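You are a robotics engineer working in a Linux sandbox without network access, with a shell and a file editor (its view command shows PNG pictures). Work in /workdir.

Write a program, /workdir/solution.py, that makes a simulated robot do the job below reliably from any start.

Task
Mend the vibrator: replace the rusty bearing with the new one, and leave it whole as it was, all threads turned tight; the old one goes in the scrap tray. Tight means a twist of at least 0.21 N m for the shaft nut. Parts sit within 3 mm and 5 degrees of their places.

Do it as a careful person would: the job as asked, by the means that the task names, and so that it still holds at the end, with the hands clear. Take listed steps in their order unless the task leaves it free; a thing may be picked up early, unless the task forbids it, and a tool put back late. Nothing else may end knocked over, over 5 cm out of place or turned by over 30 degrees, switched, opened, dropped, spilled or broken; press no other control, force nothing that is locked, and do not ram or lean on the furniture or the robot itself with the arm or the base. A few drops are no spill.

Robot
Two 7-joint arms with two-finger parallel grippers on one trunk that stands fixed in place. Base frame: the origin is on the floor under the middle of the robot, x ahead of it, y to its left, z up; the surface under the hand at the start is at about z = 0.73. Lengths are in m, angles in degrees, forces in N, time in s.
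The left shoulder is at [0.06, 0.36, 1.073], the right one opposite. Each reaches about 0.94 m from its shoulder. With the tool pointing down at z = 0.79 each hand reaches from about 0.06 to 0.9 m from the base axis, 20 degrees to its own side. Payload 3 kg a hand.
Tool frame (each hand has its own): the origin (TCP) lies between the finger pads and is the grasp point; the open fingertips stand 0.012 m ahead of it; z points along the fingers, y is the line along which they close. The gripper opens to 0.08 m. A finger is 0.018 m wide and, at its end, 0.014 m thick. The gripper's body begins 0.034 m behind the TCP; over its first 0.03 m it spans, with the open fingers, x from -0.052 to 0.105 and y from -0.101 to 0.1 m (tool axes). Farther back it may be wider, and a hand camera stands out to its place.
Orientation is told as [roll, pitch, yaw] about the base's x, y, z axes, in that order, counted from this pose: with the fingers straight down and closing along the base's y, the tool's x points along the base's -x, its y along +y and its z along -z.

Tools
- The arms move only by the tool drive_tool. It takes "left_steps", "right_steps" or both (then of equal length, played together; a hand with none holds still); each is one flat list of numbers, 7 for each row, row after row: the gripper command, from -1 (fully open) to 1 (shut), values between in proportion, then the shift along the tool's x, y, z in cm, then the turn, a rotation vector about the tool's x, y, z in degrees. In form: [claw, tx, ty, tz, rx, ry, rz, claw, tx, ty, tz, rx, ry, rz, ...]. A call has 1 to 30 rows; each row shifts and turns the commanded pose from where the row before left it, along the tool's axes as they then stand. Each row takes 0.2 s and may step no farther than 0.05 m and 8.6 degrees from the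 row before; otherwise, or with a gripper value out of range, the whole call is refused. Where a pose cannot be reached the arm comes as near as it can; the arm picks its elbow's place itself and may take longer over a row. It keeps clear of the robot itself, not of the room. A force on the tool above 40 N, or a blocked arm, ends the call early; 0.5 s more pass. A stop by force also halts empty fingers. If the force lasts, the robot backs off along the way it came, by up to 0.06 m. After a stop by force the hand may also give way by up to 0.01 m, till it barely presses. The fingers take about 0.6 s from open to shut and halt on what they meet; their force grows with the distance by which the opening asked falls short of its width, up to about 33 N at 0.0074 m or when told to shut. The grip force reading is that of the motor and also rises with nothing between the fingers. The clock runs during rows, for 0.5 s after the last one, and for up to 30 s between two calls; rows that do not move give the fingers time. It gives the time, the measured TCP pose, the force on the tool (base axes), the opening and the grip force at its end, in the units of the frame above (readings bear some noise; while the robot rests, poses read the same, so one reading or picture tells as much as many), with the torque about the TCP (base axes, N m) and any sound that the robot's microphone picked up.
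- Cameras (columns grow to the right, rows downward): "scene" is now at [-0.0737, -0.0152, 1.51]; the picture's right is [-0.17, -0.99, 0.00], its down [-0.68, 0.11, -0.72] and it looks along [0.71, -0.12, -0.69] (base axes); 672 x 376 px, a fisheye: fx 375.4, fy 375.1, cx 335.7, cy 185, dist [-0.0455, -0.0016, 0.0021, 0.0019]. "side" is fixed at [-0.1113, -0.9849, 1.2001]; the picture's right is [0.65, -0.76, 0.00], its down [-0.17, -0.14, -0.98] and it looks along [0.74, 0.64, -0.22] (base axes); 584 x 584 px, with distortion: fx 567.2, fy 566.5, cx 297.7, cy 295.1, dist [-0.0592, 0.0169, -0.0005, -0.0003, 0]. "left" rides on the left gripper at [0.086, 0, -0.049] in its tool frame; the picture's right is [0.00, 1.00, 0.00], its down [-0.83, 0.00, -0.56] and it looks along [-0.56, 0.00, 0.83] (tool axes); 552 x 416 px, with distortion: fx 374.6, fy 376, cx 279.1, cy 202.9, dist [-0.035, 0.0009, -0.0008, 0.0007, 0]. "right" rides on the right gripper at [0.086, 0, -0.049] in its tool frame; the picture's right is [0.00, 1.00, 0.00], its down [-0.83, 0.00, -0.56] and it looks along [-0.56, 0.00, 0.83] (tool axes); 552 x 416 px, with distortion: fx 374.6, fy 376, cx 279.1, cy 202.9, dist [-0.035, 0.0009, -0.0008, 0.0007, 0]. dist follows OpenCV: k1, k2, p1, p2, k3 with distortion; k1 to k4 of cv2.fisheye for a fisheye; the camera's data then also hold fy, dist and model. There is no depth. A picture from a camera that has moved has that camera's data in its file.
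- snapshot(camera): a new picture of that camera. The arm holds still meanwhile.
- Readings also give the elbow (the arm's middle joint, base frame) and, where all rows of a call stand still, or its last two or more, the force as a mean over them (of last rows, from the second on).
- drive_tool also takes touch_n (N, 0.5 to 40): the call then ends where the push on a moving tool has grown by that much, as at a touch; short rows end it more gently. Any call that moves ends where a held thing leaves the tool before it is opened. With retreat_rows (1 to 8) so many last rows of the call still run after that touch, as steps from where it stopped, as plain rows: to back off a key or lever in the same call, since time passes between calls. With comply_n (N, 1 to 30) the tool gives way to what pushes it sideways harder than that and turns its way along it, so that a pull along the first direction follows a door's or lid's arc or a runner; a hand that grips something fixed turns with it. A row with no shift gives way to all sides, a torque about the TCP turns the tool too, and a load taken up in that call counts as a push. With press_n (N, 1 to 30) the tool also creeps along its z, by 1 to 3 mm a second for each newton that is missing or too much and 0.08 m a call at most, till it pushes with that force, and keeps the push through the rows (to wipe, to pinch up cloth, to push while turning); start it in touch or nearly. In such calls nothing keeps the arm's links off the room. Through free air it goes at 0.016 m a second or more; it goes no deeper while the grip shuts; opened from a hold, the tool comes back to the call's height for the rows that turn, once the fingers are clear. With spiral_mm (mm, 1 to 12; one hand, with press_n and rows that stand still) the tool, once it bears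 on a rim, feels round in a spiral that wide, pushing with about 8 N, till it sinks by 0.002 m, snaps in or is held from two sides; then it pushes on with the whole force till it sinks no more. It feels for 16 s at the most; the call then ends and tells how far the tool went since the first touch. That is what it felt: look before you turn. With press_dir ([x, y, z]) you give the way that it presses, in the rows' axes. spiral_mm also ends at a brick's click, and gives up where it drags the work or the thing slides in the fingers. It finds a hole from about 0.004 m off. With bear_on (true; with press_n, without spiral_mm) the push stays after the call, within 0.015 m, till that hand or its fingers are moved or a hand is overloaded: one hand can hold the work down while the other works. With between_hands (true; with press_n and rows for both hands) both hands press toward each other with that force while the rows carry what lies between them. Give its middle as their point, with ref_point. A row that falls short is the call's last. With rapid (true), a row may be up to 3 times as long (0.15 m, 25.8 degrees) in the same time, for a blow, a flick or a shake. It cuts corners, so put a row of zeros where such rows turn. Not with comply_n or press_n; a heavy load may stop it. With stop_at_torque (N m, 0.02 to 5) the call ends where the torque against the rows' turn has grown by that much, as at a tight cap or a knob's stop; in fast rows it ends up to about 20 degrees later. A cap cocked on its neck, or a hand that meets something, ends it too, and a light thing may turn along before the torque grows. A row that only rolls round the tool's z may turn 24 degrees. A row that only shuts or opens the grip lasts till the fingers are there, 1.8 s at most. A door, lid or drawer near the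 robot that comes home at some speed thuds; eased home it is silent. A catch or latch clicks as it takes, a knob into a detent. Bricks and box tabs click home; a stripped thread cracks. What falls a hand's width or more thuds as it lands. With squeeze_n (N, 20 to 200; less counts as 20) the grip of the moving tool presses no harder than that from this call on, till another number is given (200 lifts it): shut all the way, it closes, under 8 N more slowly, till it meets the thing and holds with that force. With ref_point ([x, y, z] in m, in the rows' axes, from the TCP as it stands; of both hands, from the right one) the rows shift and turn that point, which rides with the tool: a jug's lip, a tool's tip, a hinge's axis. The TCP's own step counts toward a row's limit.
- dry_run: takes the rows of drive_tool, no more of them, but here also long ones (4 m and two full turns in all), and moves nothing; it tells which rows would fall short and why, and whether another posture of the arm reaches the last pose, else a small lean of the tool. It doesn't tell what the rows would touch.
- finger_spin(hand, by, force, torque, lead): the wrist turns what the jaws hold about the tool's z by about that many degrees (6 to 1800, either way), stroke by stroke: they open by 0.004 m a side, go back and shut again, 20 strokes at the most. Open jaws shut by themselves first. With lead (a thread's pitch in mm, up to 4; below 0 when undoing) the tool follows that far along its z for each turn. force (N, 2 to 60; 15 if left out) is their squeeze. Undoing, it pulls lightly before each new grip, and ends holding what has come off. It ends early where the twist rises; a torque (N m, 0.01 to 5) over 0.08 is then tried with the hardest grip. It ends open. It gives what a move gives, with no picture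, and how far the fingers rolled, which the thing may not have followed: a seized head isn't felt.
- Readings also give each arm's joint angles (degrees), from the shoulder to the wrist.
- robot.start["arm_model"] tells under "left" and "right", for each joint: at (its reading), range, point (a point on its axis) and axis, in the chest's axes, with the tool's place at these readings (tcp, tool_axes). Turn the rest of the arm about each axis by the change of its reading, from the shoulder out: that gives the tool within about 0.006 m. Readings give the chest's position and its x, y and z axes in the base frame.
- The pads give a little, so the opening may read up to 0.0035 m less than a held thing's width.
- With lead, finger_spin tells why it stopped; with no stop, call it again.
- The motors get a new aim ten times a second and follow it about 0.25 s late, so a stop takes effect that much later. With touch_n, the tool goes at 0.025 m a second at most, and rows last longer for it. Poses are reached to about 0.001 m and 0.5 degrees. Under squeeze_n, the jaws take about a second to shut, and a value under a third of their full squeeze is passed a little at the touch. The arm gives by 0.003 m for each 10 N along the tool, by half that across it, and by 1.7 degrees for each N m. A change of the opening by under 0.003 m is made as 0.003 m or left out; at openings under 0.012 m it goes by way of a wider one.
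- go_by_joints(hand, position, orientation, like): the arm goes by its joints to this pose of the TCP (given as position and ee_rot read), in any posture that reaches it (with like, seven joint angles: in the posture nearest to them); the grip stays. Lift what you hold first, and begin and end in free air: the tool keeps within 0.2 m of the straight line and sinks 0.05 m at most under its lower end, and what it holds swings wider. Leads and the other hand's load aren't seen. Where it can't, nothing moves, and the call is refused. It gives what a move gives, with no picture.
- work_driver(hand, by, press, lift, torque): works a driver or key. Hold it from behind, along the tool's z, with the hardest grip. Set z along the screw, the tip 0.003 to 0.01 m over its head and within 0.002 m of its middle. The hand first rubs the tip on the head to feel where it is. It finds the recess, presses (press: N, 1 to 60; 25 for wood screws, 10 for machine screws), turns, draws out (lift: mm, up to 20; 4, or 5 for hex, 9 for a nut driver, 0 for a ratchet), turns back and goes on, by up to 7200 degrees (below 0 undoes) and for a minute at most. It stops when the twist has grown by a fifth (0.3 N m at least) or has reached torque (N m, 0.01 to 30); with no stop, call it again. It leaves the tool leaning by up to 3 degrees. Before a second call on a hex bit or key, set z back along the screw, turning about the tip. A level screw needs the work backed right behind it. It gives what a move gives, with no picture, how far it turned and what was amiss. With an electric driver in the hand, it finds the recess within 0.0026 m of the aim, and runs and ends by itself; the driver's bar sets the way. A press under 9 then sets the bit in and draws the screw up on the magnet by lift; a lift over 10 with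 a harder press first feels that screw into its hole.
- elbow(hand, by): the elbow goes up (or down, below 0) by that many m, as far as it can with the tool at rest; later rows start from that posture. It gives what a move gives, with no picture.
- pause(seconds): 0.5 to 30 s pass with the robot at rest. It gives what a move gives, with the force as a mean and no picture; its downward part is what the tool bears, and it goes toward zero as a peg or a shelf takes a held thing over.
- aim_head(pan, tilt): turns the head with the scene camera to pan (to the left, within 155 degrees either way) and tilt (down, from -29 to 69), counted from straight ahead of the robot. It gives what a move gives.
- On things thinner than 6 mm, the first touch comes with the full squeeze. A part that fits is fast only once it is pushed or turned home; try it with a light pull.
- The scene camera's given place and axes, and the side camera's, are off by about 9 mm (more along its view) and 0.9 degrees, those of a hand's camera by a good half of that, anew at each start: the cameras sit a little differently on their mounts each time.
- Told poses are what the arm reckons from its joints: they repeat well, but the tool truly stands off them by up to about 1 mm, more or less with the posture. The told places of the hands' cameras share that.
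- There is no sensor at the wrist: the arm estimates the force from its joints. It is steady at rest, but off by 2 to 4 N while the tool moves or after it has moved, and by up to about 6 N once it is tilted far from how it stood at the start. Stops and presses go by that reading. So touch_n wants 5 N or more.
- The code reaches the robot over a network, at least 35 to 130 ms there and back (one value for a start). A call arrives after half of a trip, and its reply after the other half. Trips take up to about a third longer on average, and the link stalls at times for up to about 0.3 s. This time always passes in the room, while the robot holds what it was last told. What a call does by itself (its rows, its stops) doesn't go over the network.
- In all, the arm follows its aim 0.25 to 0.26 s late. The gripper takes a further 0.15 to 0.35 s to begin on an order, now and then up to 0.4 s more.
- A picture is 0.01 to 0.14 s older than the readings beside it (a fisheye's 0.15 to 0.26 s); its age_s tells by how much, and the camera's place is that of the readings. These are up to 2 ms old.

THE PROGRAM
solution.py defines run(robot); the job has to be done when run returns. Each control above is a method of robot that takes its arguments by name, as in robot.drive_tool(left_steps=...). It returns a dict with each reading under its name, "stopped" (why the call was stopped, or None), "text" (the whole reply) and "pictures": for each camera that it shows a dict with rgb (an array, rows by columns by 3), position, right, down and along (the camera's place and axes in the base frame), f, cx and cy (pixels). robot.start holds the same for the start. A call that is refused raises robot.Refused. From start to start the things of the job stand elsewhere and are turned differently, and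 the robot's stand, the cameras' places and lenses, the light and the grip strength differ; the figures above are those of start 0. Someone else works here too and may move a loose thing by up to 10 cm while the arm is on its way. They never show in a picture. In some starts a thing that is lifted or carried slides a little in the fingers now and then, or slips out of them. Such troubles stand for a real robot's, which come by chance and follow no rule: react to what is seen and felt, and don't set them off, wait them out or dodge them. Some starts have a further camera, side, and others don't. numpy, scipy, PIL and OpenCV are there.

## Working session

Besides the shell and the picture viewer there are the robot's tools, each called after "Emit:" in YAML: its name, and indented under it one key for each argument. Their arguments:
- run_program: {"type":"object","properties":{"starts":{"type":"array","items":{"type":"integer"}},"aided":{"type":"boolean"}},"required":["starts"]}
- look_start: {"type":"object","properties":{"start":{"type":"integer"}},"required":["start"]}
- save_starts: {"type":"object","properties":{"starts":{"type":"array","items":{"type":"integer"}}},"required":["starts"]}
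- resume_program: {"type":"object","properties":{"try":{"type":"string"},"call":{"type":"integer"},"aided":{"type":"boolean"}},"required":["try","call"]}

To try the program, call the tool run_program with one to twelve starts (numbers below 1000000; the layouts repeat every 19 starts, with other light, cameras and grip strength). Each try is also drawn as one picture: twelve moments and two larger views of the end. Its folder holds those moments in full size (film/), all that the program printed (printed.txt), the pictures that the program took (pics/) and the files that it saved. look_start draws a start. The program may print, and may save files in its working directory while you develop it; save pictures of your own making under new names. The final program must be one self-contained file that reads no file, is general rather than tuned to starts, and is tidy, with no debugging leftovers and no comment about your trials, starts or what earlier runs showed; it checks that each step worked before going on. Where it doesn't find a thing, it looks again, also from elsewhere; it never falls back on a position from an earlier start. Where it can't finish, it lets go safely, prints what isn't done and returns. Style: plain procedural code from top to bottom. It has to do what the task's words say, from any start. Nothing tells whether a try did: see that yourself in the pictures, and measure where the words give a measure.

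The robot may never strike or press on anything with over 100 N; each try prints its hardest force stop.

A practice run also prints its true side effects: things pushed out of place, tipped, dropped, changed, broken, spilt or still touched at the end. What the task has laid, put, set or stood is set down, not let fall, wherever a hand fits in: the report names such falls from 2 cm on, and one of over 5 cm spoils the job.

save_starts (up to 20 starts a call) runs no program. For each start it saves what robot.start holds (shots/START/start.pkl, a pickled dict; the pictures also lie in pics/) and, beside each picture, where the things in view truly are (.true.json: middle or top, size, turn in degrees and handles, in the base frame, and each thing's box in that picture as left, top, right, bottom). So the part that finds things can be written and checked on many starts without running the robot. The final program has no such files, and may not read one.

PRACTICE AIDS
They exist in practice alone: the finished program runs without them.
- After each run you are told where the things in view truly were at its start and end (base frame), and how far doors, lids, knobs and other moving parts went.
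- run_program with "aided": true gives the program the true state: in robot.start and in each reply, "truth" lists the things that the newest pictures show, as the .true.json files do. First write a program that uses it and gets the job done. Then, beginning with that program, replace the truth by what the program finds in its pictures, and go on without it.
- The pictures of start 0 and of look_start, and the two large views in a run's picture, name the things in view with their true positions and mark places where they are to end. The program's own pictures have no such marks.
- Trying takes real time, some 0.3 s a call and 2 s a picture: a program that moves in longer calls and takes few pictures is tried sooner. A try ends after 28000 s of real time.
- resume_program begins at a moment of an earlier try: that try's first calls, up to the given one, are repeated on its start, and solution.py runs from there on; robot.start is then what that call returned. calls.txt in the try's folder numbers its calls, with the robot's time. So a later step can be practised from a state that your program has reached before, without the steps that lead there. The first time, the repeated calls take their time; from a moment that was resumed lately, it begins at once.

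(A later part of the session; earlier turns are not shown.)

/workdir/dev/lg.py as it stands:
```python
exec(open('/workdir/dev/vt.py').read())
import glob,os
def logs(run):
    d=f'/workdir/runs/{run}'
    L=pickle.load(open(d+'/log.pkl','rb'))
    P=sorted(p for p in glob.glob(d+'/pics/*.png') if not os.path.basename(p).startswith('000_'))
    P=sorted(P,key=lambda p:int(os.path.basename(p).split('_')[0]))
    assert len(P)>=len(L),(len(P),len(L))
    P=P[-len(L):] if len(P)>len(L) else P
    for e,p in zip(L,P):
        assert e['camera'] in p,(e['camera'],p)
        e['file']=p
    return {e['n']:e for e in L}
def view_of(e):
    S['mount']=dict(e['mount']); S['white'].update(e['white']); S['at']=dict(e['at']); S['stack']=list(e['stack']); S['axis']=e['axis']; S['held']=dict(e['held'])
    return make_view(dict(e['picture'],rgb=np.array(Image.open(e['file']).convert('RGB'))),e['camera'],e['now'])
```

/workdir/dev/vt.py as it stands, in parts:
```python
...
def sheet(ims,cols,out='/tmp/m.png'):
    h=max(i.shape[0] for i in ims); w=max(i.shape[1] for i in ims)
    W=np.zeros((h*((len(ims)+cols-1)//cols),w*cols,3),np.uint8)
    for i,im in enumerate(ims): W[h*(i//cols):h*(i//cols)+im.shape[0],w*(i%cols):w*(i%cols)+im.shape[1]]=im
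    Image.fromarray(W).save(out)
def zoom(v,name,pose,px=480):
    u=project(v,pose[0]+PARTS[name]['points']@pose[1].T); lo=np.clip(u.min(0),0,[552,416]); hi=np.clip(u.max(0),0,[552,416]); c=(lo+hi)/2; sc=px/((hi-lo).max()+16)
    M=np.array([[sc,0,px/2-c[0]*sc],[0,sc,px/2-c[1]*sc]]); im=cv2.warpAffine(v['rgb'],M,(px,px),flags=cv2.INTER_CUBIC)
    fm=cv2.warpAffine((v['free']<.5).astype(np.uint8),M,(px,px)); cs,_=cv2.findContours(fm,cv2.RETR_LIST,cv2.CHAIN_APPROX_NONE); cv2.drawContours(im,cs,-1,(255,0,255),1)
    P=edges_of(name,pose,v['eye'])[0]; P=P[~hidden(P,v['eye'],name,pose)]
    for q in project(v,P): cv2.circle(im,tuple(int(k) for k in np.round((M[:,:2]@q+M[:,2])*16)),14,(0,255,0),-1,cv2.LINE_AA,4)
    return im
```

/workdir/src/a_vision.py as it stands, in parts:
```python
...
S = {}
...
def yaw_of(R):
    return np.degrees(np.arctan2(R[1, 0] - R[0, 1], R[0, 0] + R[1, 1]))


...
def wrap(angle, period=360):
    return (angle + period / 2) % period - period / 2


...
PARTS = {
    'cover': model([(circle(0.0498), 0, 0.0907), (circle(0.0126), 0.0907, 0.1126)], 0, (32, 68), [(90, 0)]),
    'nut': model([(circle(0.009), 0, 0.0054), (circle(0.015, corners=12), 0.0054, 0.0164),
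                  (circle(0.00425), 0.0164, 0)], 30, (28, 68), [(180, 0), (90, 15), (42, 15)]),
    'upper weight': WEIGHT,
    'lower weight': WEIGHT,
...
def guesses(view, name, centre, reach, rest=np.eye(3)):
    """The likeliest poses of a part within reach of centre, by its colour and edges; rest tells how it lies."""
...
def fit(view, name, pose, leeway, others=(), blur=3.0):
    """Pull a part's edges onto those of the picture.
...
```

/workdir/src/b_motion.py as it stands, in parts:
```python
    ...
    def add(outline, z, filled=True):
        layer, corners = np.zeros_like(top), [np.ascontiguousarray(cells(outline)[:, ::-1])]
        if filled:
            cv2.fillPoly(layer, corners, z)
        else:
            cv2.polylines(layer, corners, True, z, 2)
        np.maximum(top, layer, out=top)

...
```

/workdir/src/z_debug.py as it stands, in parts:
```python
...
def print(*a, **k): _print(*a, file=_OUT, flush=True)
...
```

View /tmp/m.png

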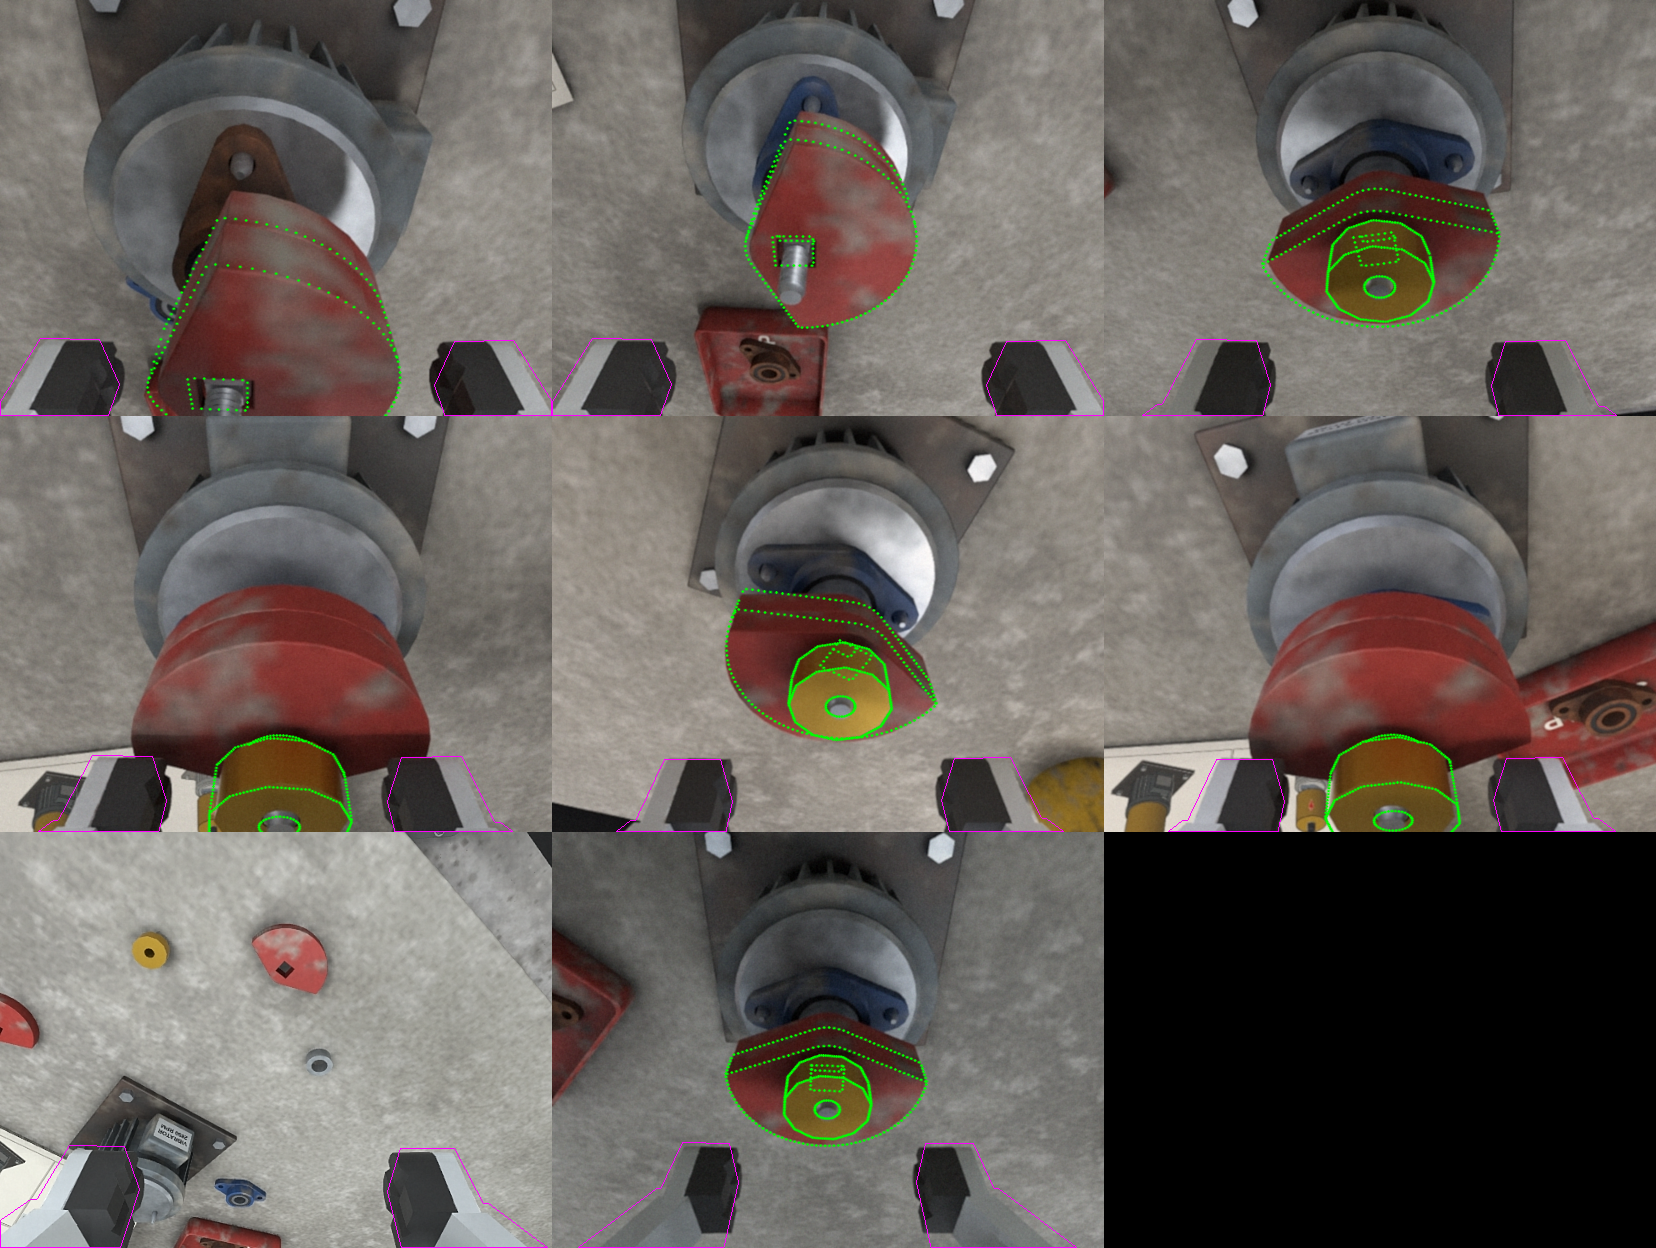

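```bash
cd /workdir; for s in 0 1 2 4 5 6 7 8 9 10 11 17; do echo "## $s $(grep -m1 'T weight cover' runs/021_start$s/trace.txt | cut -c9-50)"; grep "mount " runs/021_start$s/trace.txt | grep -v "#" | tr -s ' ' | tr '\n' ';'; echo; grep "^HOME" runs/021_start$s/trace.txt | head -6 | python -c "
import sys,re
for l in sys.stdin:
    m=re.match(r'HOME (\D+) (\S+) \[(.*)\]',l); print(m[1][:5],round(float(m[2]),1),[round(float(x),1) for x in m[3].split()],end=' ')
print()"; done
```

```text
## 0 T weight cover [0.73, -0.15, 0.867] -90.0 
 mount right 0.24 [ 1.7 0.5 -12.5] [-0.27 0.39 -0.67]; mount left 0.11 [-4.1 -2.1 0.7] [-0.32 -0.12 -0.88];
cover 0.0 [729.8, -149.6] nut 0.5 [729.7, -149.7] upper 0.0 [729.8, -150.3] lower 0.2 [729.7, -149.5] space 0.0 [729.8, -149.8] old b -89.6 [729.8, -149.7] 
## 1 T weight cover [0.73, 0.0, 0.867] -90.0 0
 mount right 0.14 [-0.5 -0.8 9.9] [-0.08 0.11 -0.2 ]; mount left 0.14 [ 1.6 -3. 1.2] [-0.32 -0.27 -0.46];
cover 0.0 [729.8, 0.2] nut 1.1 [727.7, 0.0] upper -0.2 [730.2, -0.6] lower -0.6 [730.4, -0.7] space 0.0 [730.2, 0.0] old b -89.7 [730.2, 0.2] 
## 2 T weight cover [0.78, -0.1, 0.867] -90.0 0
 mount right 0.15 [-0.9 -1.7 2.8] [0.13 0.25 0.03]; mount left 0.10 [0.4 5.2 4.2] [ 0.06 0.11 -0.14];
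cover 0.0 [779.8, -100.3] nut -0.4 [779.5, -100.1] upper 6.4 [780.1, -100.9] lower 0.6 [780.0, -100.0] space 0.0 [780.0, -100.5] old b -89.6 [779.7, -100.6] 
## 4 T weight cover [0.68, 0.0, 0.867] -90.0 0
 mount right 0.12 [-4.7 0.9 -6.5] [-0.4 -0.48 -0.58]; mount left 0.09 [-5.4 -1.4 5.3] [ 0.29 0.19 -0.2 ];
cover 0.0 [679.9, 0.2] nut 0.3 [680.0, 0.4] upper 4.2 [680.0, 0.4] lower 0.2 [680.2, 0.7] space 0.0 [679.7, 0.1] old b -89.3 [679.3, -0.4] 
## 5 T weight cover [0.68, -0.2, 0.867] -90.0 0
 mount right 0.14 [-6.1 3.8 -4.1] [-0.1 -0.43 0.31]; mount left 0.25 [-1.4 2.6 -1.2] [ 0.07 -0.08 0.42];
cover 0.0 [679.9, -200.0] nut -0.1 [679.6, -200.0] upper 8.7 [680.2, -200.5] lower -0.7 [680.1, -200.0] space 0.0 [679.6, -200.2] old b -89.7 [680.2, -199.9] 
## 6 T weight cover [0.68, -0.1, 0.867] -90.0 0
 mount right 0.08 [ 0.9 -1.4 0.1] [ 0.07 0.42 -0.1 ]; mount left 0.10 [-3.4 1.7 -1.8] [-0.05 -0.46 0.1 ];
cover 0.0 [679.7, -100.3] nut 0.2 [680.0, -100.0] upper 0.2 [680.0, -100.0] lower 0.6 [679.9, -99.5] space 0.0 [679.8, -99.8] old b -89.9 [679.7, -99.9] 
## 7 T weight cover [0.78, -0.1, 0.867] -90.0 0
 mount right 0.09 [ -1. 0.4 -14.7] [ 0.39 0.64 -0.25]; mount left 0.11 [-0.2 -2.6 16.1] [-0.12 0.48 0.2 ];
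cover 0.0 [779.7, -100.1] nut -0.7 [779.3, -99.9] upper 0.5 [780.1, -99.7] lower 0.6 [780.2, -99.3] space 0.0 [780.0, -99.7] old b -89.7 [780.3, -99.7] 
## 8 T weight cover [0.68, -0.1, 0.867] -90.0 0
 mount right 0.19 [-1.9 -3.4 4.6] [ 0.07 -0.01 0.32]; mount left 0.18 [-0.1 4.8 -5.7] [ 0.24 0.27 -0.11];
cover 0.0 [679.7, -99.4] nut 1.8 [677.6, -99.3] nut 26.5 [676.8, -98.9] upper 1.1 [680.5, -99.9] lower -1.1 [680.4, -100.3] space 0.0 [680.4, -99.8] 
## 9 T weight cover [0.68, -0.05, 0.867] -90.0 
 mount right 0.17 [-5.7 0. 0.5] [-0.17 -0.22 -0.36]; mount left 0.18 [ -2.5 -2.4 -13.3] [ 0.31 -0.45 0.36];
cover 0.0 [679.5, -50.1] nut 0.0 [679.3, -50.3] upper 4.4 [680.0, -50.1] lower 7.3 [680.3, -49.8] space 0.0 [680.0, -50.1] old b -89.9 [680.2, -49.7] 
## 10 T weight cover [0.68, -0.05, 0.867] -90.0 
 mount right 0.09 [4.3 1.8 2.2] [-0.59 0.29 -0.55]; mount left 0.14 [ 0.7 -5.4 3.2] [0.27 0.08 0.42];
cover 0.0 [679.2, -49.9] nut -0.0 [678.0, -49.9] upper 0.4 [678.7, -50.1] lower 0.1 [678.7, -49.4] space 0.0 [679.0, -50.0] old b -89.4 [678.6, -50.2] 
## 11 T weight cover [0.68, -0.15, 0.867] -90.0 
 mount right 0.11 [-0.2 -1.8 4.8] [-0.12 -0.3 -0.47]; mount left 0.12 [-6.2 -1.9 5.2] [-0.35 -0.27 -0.22];
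cover 0.0 [679.9, -149.8] nut -0.8 [678.9, -149.6] upper 6.7 [679.9, -149.2] lower 4.7 [680.0, -149.2] space 0.0 [680.2, -150.0] old b -90.0 [680.1, -149.8] 
## 17 T weight cover [0.68, 0.1, 0.867] -90.0 0
 mount left 0.11 [-1.6 3.7 2.3] [-0.36 -0.5 0. ];
cover 0.0 [679.8, 100.7] 
```

```bash
cd /workdir; cat > /tmp/t3.py <<'EOF'
exec(open('/workdir/dev/lg.py').read())
for s in (0,1,2,4,5,6,7,8,9,10,11):
    L=logs(f'021_start{s}'); seen={}
    for n,e in L.items():
        for t in e['now'].get('truth') or []:
            if 'centre' in t and t['name'] not in seen and t['name'] not in('leaflet','scrap tray'): seen[t['name']]=(t['size'],t['foot_top_z'])
    print(s,' '.join(f"{k[:6]} {np.round(np.array(v[0])*1000).astype(int).tolist()} {v[1]}" for k,v in sorted(seen.items())))
ims=[]
for s in (0,1,8,10):
    L=logs(f'021_start{s}')
    for n in [n for n,e in L.items() if any(f[0]=='nut' for f in e['finds'])][:3]:
        e=L[n]; v=view_of(e); f=[f for f in e['finds'] if f[0]=='nut'][0]; print(s,n,f[3][0][0][0],round(f[3][0][1],2)); ims.append(zoom(v,'nut',f[3][0][0],330))
sheet([ims[i*3+j] for j in range(3) for i in range(4)],4)
EOF
python /tmp/t3.py
```

```text
0 half-m [76, 53, 12] [0.849, 0.861] new be [80, 42, 20] [0.73, 0.75] rusty  [80, 42, 20] [0.817, 0.837] shaft  [30, 30, 16] [0.873, 0.889] spacer [28, 28, 12] [0.837, 0.849] weight [102, 102, 113] [0.81, 0.923]
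1 half-m [76, 53, 12] [0.849, 0.861] new be [80, 42, 20] [0.73, 0.75] rusty  [80, 42, 20] [0.817, 0.837] shaft  [30, 30, 16] [0.873, 0.889] spacer [28, 28, 12] [0.837, 0.849] weight [102, 102, 113] [0.81, 0.923]
2 half-m [76, 53, 12] [0.849, 0.861] new be [80, 42, 20] [0.73, 0.75] rusty  [80, 42, 20] [0.817, 0.837] shaft  [30, 30, 16] [0.873, 0.889] spacer [28, 28, 12] [0.837, 0.849] weight [102, 102, 113] [0.81, 0.923]
4 half-m [76, 53, 12] [0.849, 0.861] new be [80, 42, 20] [0.73, 0.75] rusty  [80, 42, 20] [0.817, 0.837] shaft  [30, 30, 16] [0.873, 0.889] spacer [28, 28, 12] [0.837, 0.849] weight [102, 102, 113] [0.81, 0.923]
5 half-m [76, 53, 12] [0.849, 0.861] new be [80, 42, 20] [0.73, 0.75] rusty  [80, 42, 20] [0.817, 0.837] shaft  [30, 30, 16] [0.873, 0.889] spacer [28, 28, 12] [0.837, 0.849] weight [102, 102, 113] [0.81, 0.923]
6 half-m [76, 53, 12] [0.849, 0.861] new be [80, 42, 20] [0.73, 0.75] rusty  [80, 42, 20] [0.817, 0.837] shaft  [30, 30, 16] [0.873, 0.889] spacer [28, 28, 12] [0.837, 0.849] weight [102, 102, 113] [0.81, 0.923]
7 half-m [76, 53, 12] [0.849, 0.861] new be [80, 42, 20] [0.73, 0.75] rusty  [80, 42, 20] [0.817, 0.837] shaft  [30, 30, 16] [0.873, 0.889] spacer [28, 28, 12] [0.837, 0.849] weight [102, 102, 113] [0.81, 0.923]
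8 half-m [76, 53, 12] [0.849, 0.861] new be [80, 42, 20] [0.73, 0.75] rusty  [80, 42, 20] [0.817, 0.837] shaft  [30, 30, 16] [0.873, 0.889] spacer [28, 28, 12] [0.837, 0.849] weight [102, 102, 113] [0.81, 0.923]
9 half-m [76, 53, 12] [0.849, 0.861] new be [80, 42, 20] [0.73, 0.75] rusty  [80, 42, 20] [0.817, 0.837] shaft  [30, 30, 16] [0.873, 0.889] spacer [28, 28, 12] [0.837, 0.849] weight [102, 102, 113] [0.81, 0.923]
10 half-m [76, 53, 12] [0.849, 0.861] new be [80, 42, 20] [0.73, 0.75] rusty  [80, 42, 20] [0.817, 0.837] shaft  [30, 30, 16] [0.873, 0.889] spacer [28, 28, 12] [0.837, 0.849] weight [102, 102, 113] [0.81, 0.923]
11 half-m [76, 53, 12] [0.849, 0.861] new be [80, 42, 20] [0.73, 0.75] rusty  [80, 42, 20] [0.817, 0.837] shaft  [30, 30, 16] [0.873, 0.889] spacer [28, 28, 12] [0.837, 0.849] weight [102, 102, 113] [0.81, 0.923]
0 38 [ 0.7298 -0.1495  0.873 ] 0.86
0 44 [ 0.7297 -0.1497  0.873 ] 0.82
0 83 [ 0.5151 -0.1611  0.73  ] 0.86
1 37 [0.7293 0.0002 0.873 ] 0.73
1 43 [0.7277 0.     0.873 ] 0.53
1 114 [ 0.5035 -0.1396  0.73  ] 0.76
8 34 [ 0.6786 -0.0993  0.873 ] 0.7
8 39 [ 0.6776 -0.0993  0.873 ] 0.54
8 148 [ 0.6768 -0.0989  0.881 ] 0.47
10 38 [ 0.6787 -0.05    0.873 ] 0.87
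10 41 [ 0.678  -0.0499  0.873 ] 0.79
10 104 [ 0.4422 -0.1792  0.73  ] 0.81
```

View /tmp/m.png

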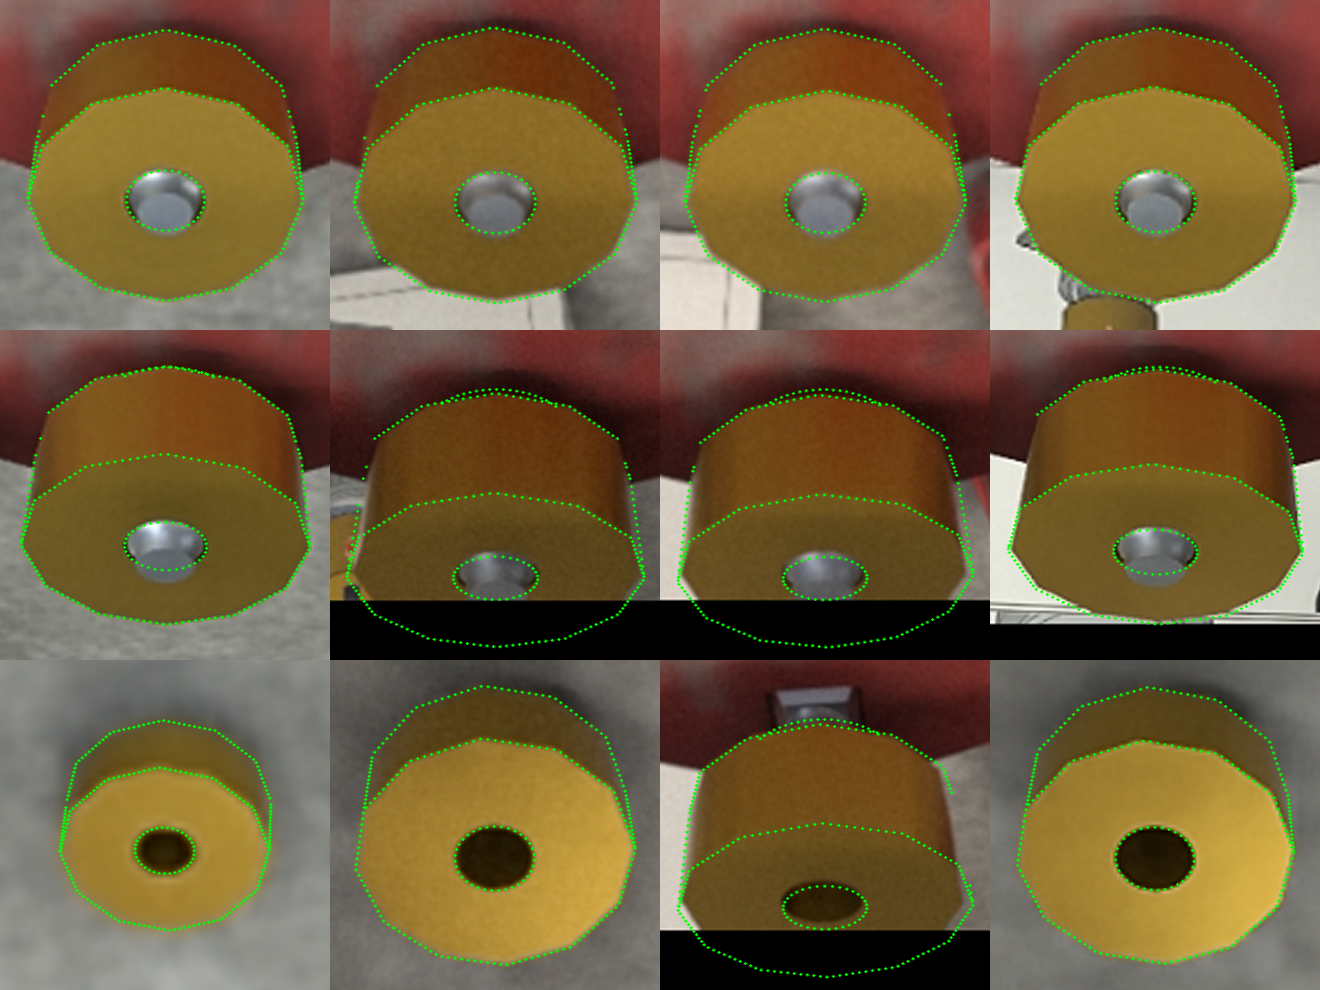

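```bash
cd /workdir; cat >> dev/lg.py <<'EOF'
SEAT={'cover': 0.080, 'nut': 0.143, 'upper weight': 0.131, 'lower weight': 0.119, 'spacer': 0.107,'old bearing': 0.087, 'new bearing': 0.087}
def others_of(name):
    if name not in S['stack'] or name=='cover': return []
    return [(o,S['at'][o]) for o in S['stack'] if SEAT[o]>SEAT[name] and o in S['at']]+[('shaft',(np.r_[S['axis'][:2],.817],np.eye(3)))]
EOF
cat > /tmp/t4.py <<'EOF'
exec(open('/workdir/dev/lg.py').read())
import collections
R=collections.defaultdict(list)
for s in (0,1,2,4,5,6,7,8,9,10,11):
    L=logs(f'021_start{s}'); ax=None; done=set()
    for n,e in L.items():
        for f in e['finds']:
            name,centre,reach,out,fallen=f
            if ax is None and name=='cover': ax=np.round(out[0][0][0][:2],2)
            if name not in e['stack'] or not out or (name,e['who'][1]) in done: continue
            done.add((name,e['who'][1]))
            v=view_of(e)
            for g in e['finds']:
                if g is not f and g[0]=='nut' and g[3]: S['at']['nut']=g[3][0][0]
            row=[]
            for lz in (0,1.5):
                fs=[fit(v,name,g,[3,3,lz,0,0,4 if PARTS[name]['period'] else 0],others_of(name)) for g,_ in guesses(v,name,centre,reach)]
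                (p,Rm),q=max(fs,key=lambda r:r[1])
                row+=[np.linalg.norm(p[:2]-ax)*1000,(p[2]-centre[2])*1000,q,wrap(yaw_of(Rm),90)]
            R[name,e['who'][1]].append(row+[s])
for k,r in R.items():
    r=np.array(r); print(k[0][:7],k[1][:8],len(r),f'err {r[:,0].mean():.2f}/{r[:,0].max():.1f} -> {r[:,4].mean():.2f}/{r[:,4].max():.1f}  qmin {r[:,2].min():.2f}->{r[:,6].min():.2f} dz',r[:,5].round(1).tolist(), r[:,7].round(1).tolist() if k[1][:4]=='note' and 'w' in k[0] else '')
EOF
python /tmp/t4.py
```

```text
cover spot_par 11 err 0.62/1.0 -> 0.50/0.9  qmin 0.76->0.80 dz [-0.1, -1.4, -0.3, -0.1, 0.1, -0.2, -0.3, -1.6, -0.1, -0.9, -1.0] 
cover lift_off 11 err 0.40/0.8 -> 0.36/0.7  qmin 0.58->0.67 dz [-0.1, -1.6, 0.1, 0.1, -0.2, 0.0, -0.1, -1.6, 0.1, -0.5, -0.6] 
nut note_wei 11 err 0.67/1.5 -> 0.44/0.8  qmin 0.70->0.79 dz [-0.3, -1.5, -0.3, -0.5, -0.2, -0.4, -0.3, -1.7, -0.1, -0.8, -0.7] 
upper w note_wei 11 err 0.40/0.8 -> 0.48/0.8  qmin 0.54->0.64 dz [-0.8, -1.9, -0.7, -0.7, -0.6, -0.6, -0.4, -2.0, -0.6, -1.3, -1.1] [0.2, 0.2, 0.3, 0.1, -0.4, 0.1, 0.0, -0.5, -0.1, 0.1, -0.0]
nut lift_off 11 err 1.01/2.5 -> 0.41/1.0  qmin 0.53->0.67 dz [-0.1, -1.6, -0.5, 0.0, -0.1, 0.1, -0.3, -1.7, -0.0, -0.8, -0.7] 
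upper w lift_off 11 err 0.68/2.3 -> 0.58/1.2  qmin 0.44->0.47 dz [-0.8, -1.8, -0.3, -0.1, -0.3, -0.2, -0.3, -1.1, 0.1, -0.9, -0.4] 
lower w lift_off 11 err 0.58/1.4 -> 0.90/1.6  qmin 0.55->0.57 dz [-0.8, -2.1, -0.4, -0.2, -0.6, -0.1, -0.5, -1.7, -0.3, -0.8, -0.5] 
spacer lift_off 11 err 0.37/1.0 -> 0.36/1.0  qmin 0.85->0.86 dz [0.1, -0.6, 0.7, 0.6, 0.8, 0.5, 0.8, -0.7, 1.0, -0.1, -0.0] 
old bea lift_off 11 err 0.50/1.4 -> 0.51/1.4  qmin 0.60->0.69 dz [-0.2, -1.9, -0.3, -0.3, -0.6, -0.2, -0.4, -2.1, -0.1, -0.7, -0.9] 
new bea put_on 10 err 0.72/1.4 -> 0.73/1.6  qmin 0.71->0.77 dz [-0.3, -2.1, -0.6, -0.2, -0.5, -0.3, -0.8, -2.0, -0.1, -0.8] 
spacer put_on 9 err 0.50/1.0 -> 0.52/1.0  qmin 0.77->0.77 dz [-0.4, -0.3, 0.4, -0.2, 0.7, 0.0, -0.2, 0.5, 0.2] 
lower w put_on 7 err 0.56/1.1 -> 0.75/1.3  qmin 0.49->0.70 dz [-0.8, -2.3, -0.6, -0.7, -0.8, -1.9, -0.3] 
upper w put_on 7 err 0.73/2.2 -> 0.39/0.6  qmin 0.42->0.51 dz [-0.4, -2.0, -0.8, -0.4, -0.3, -1.4, -0.1] 
nut put_on 7 err 0.97/2.0 -> 0.67/1.1  qmin 0.44->0.57 dz [-0.4, -1.8, -0.1, -0.1, -0.2, -1.2, 0.3] 
cover put_on 5 err 0.35/0.5 -> 0.35/0.5  qmin 0.75->0.75 dz [-0.0, -0.1, -0.1, 0.2, -0.0] 
```

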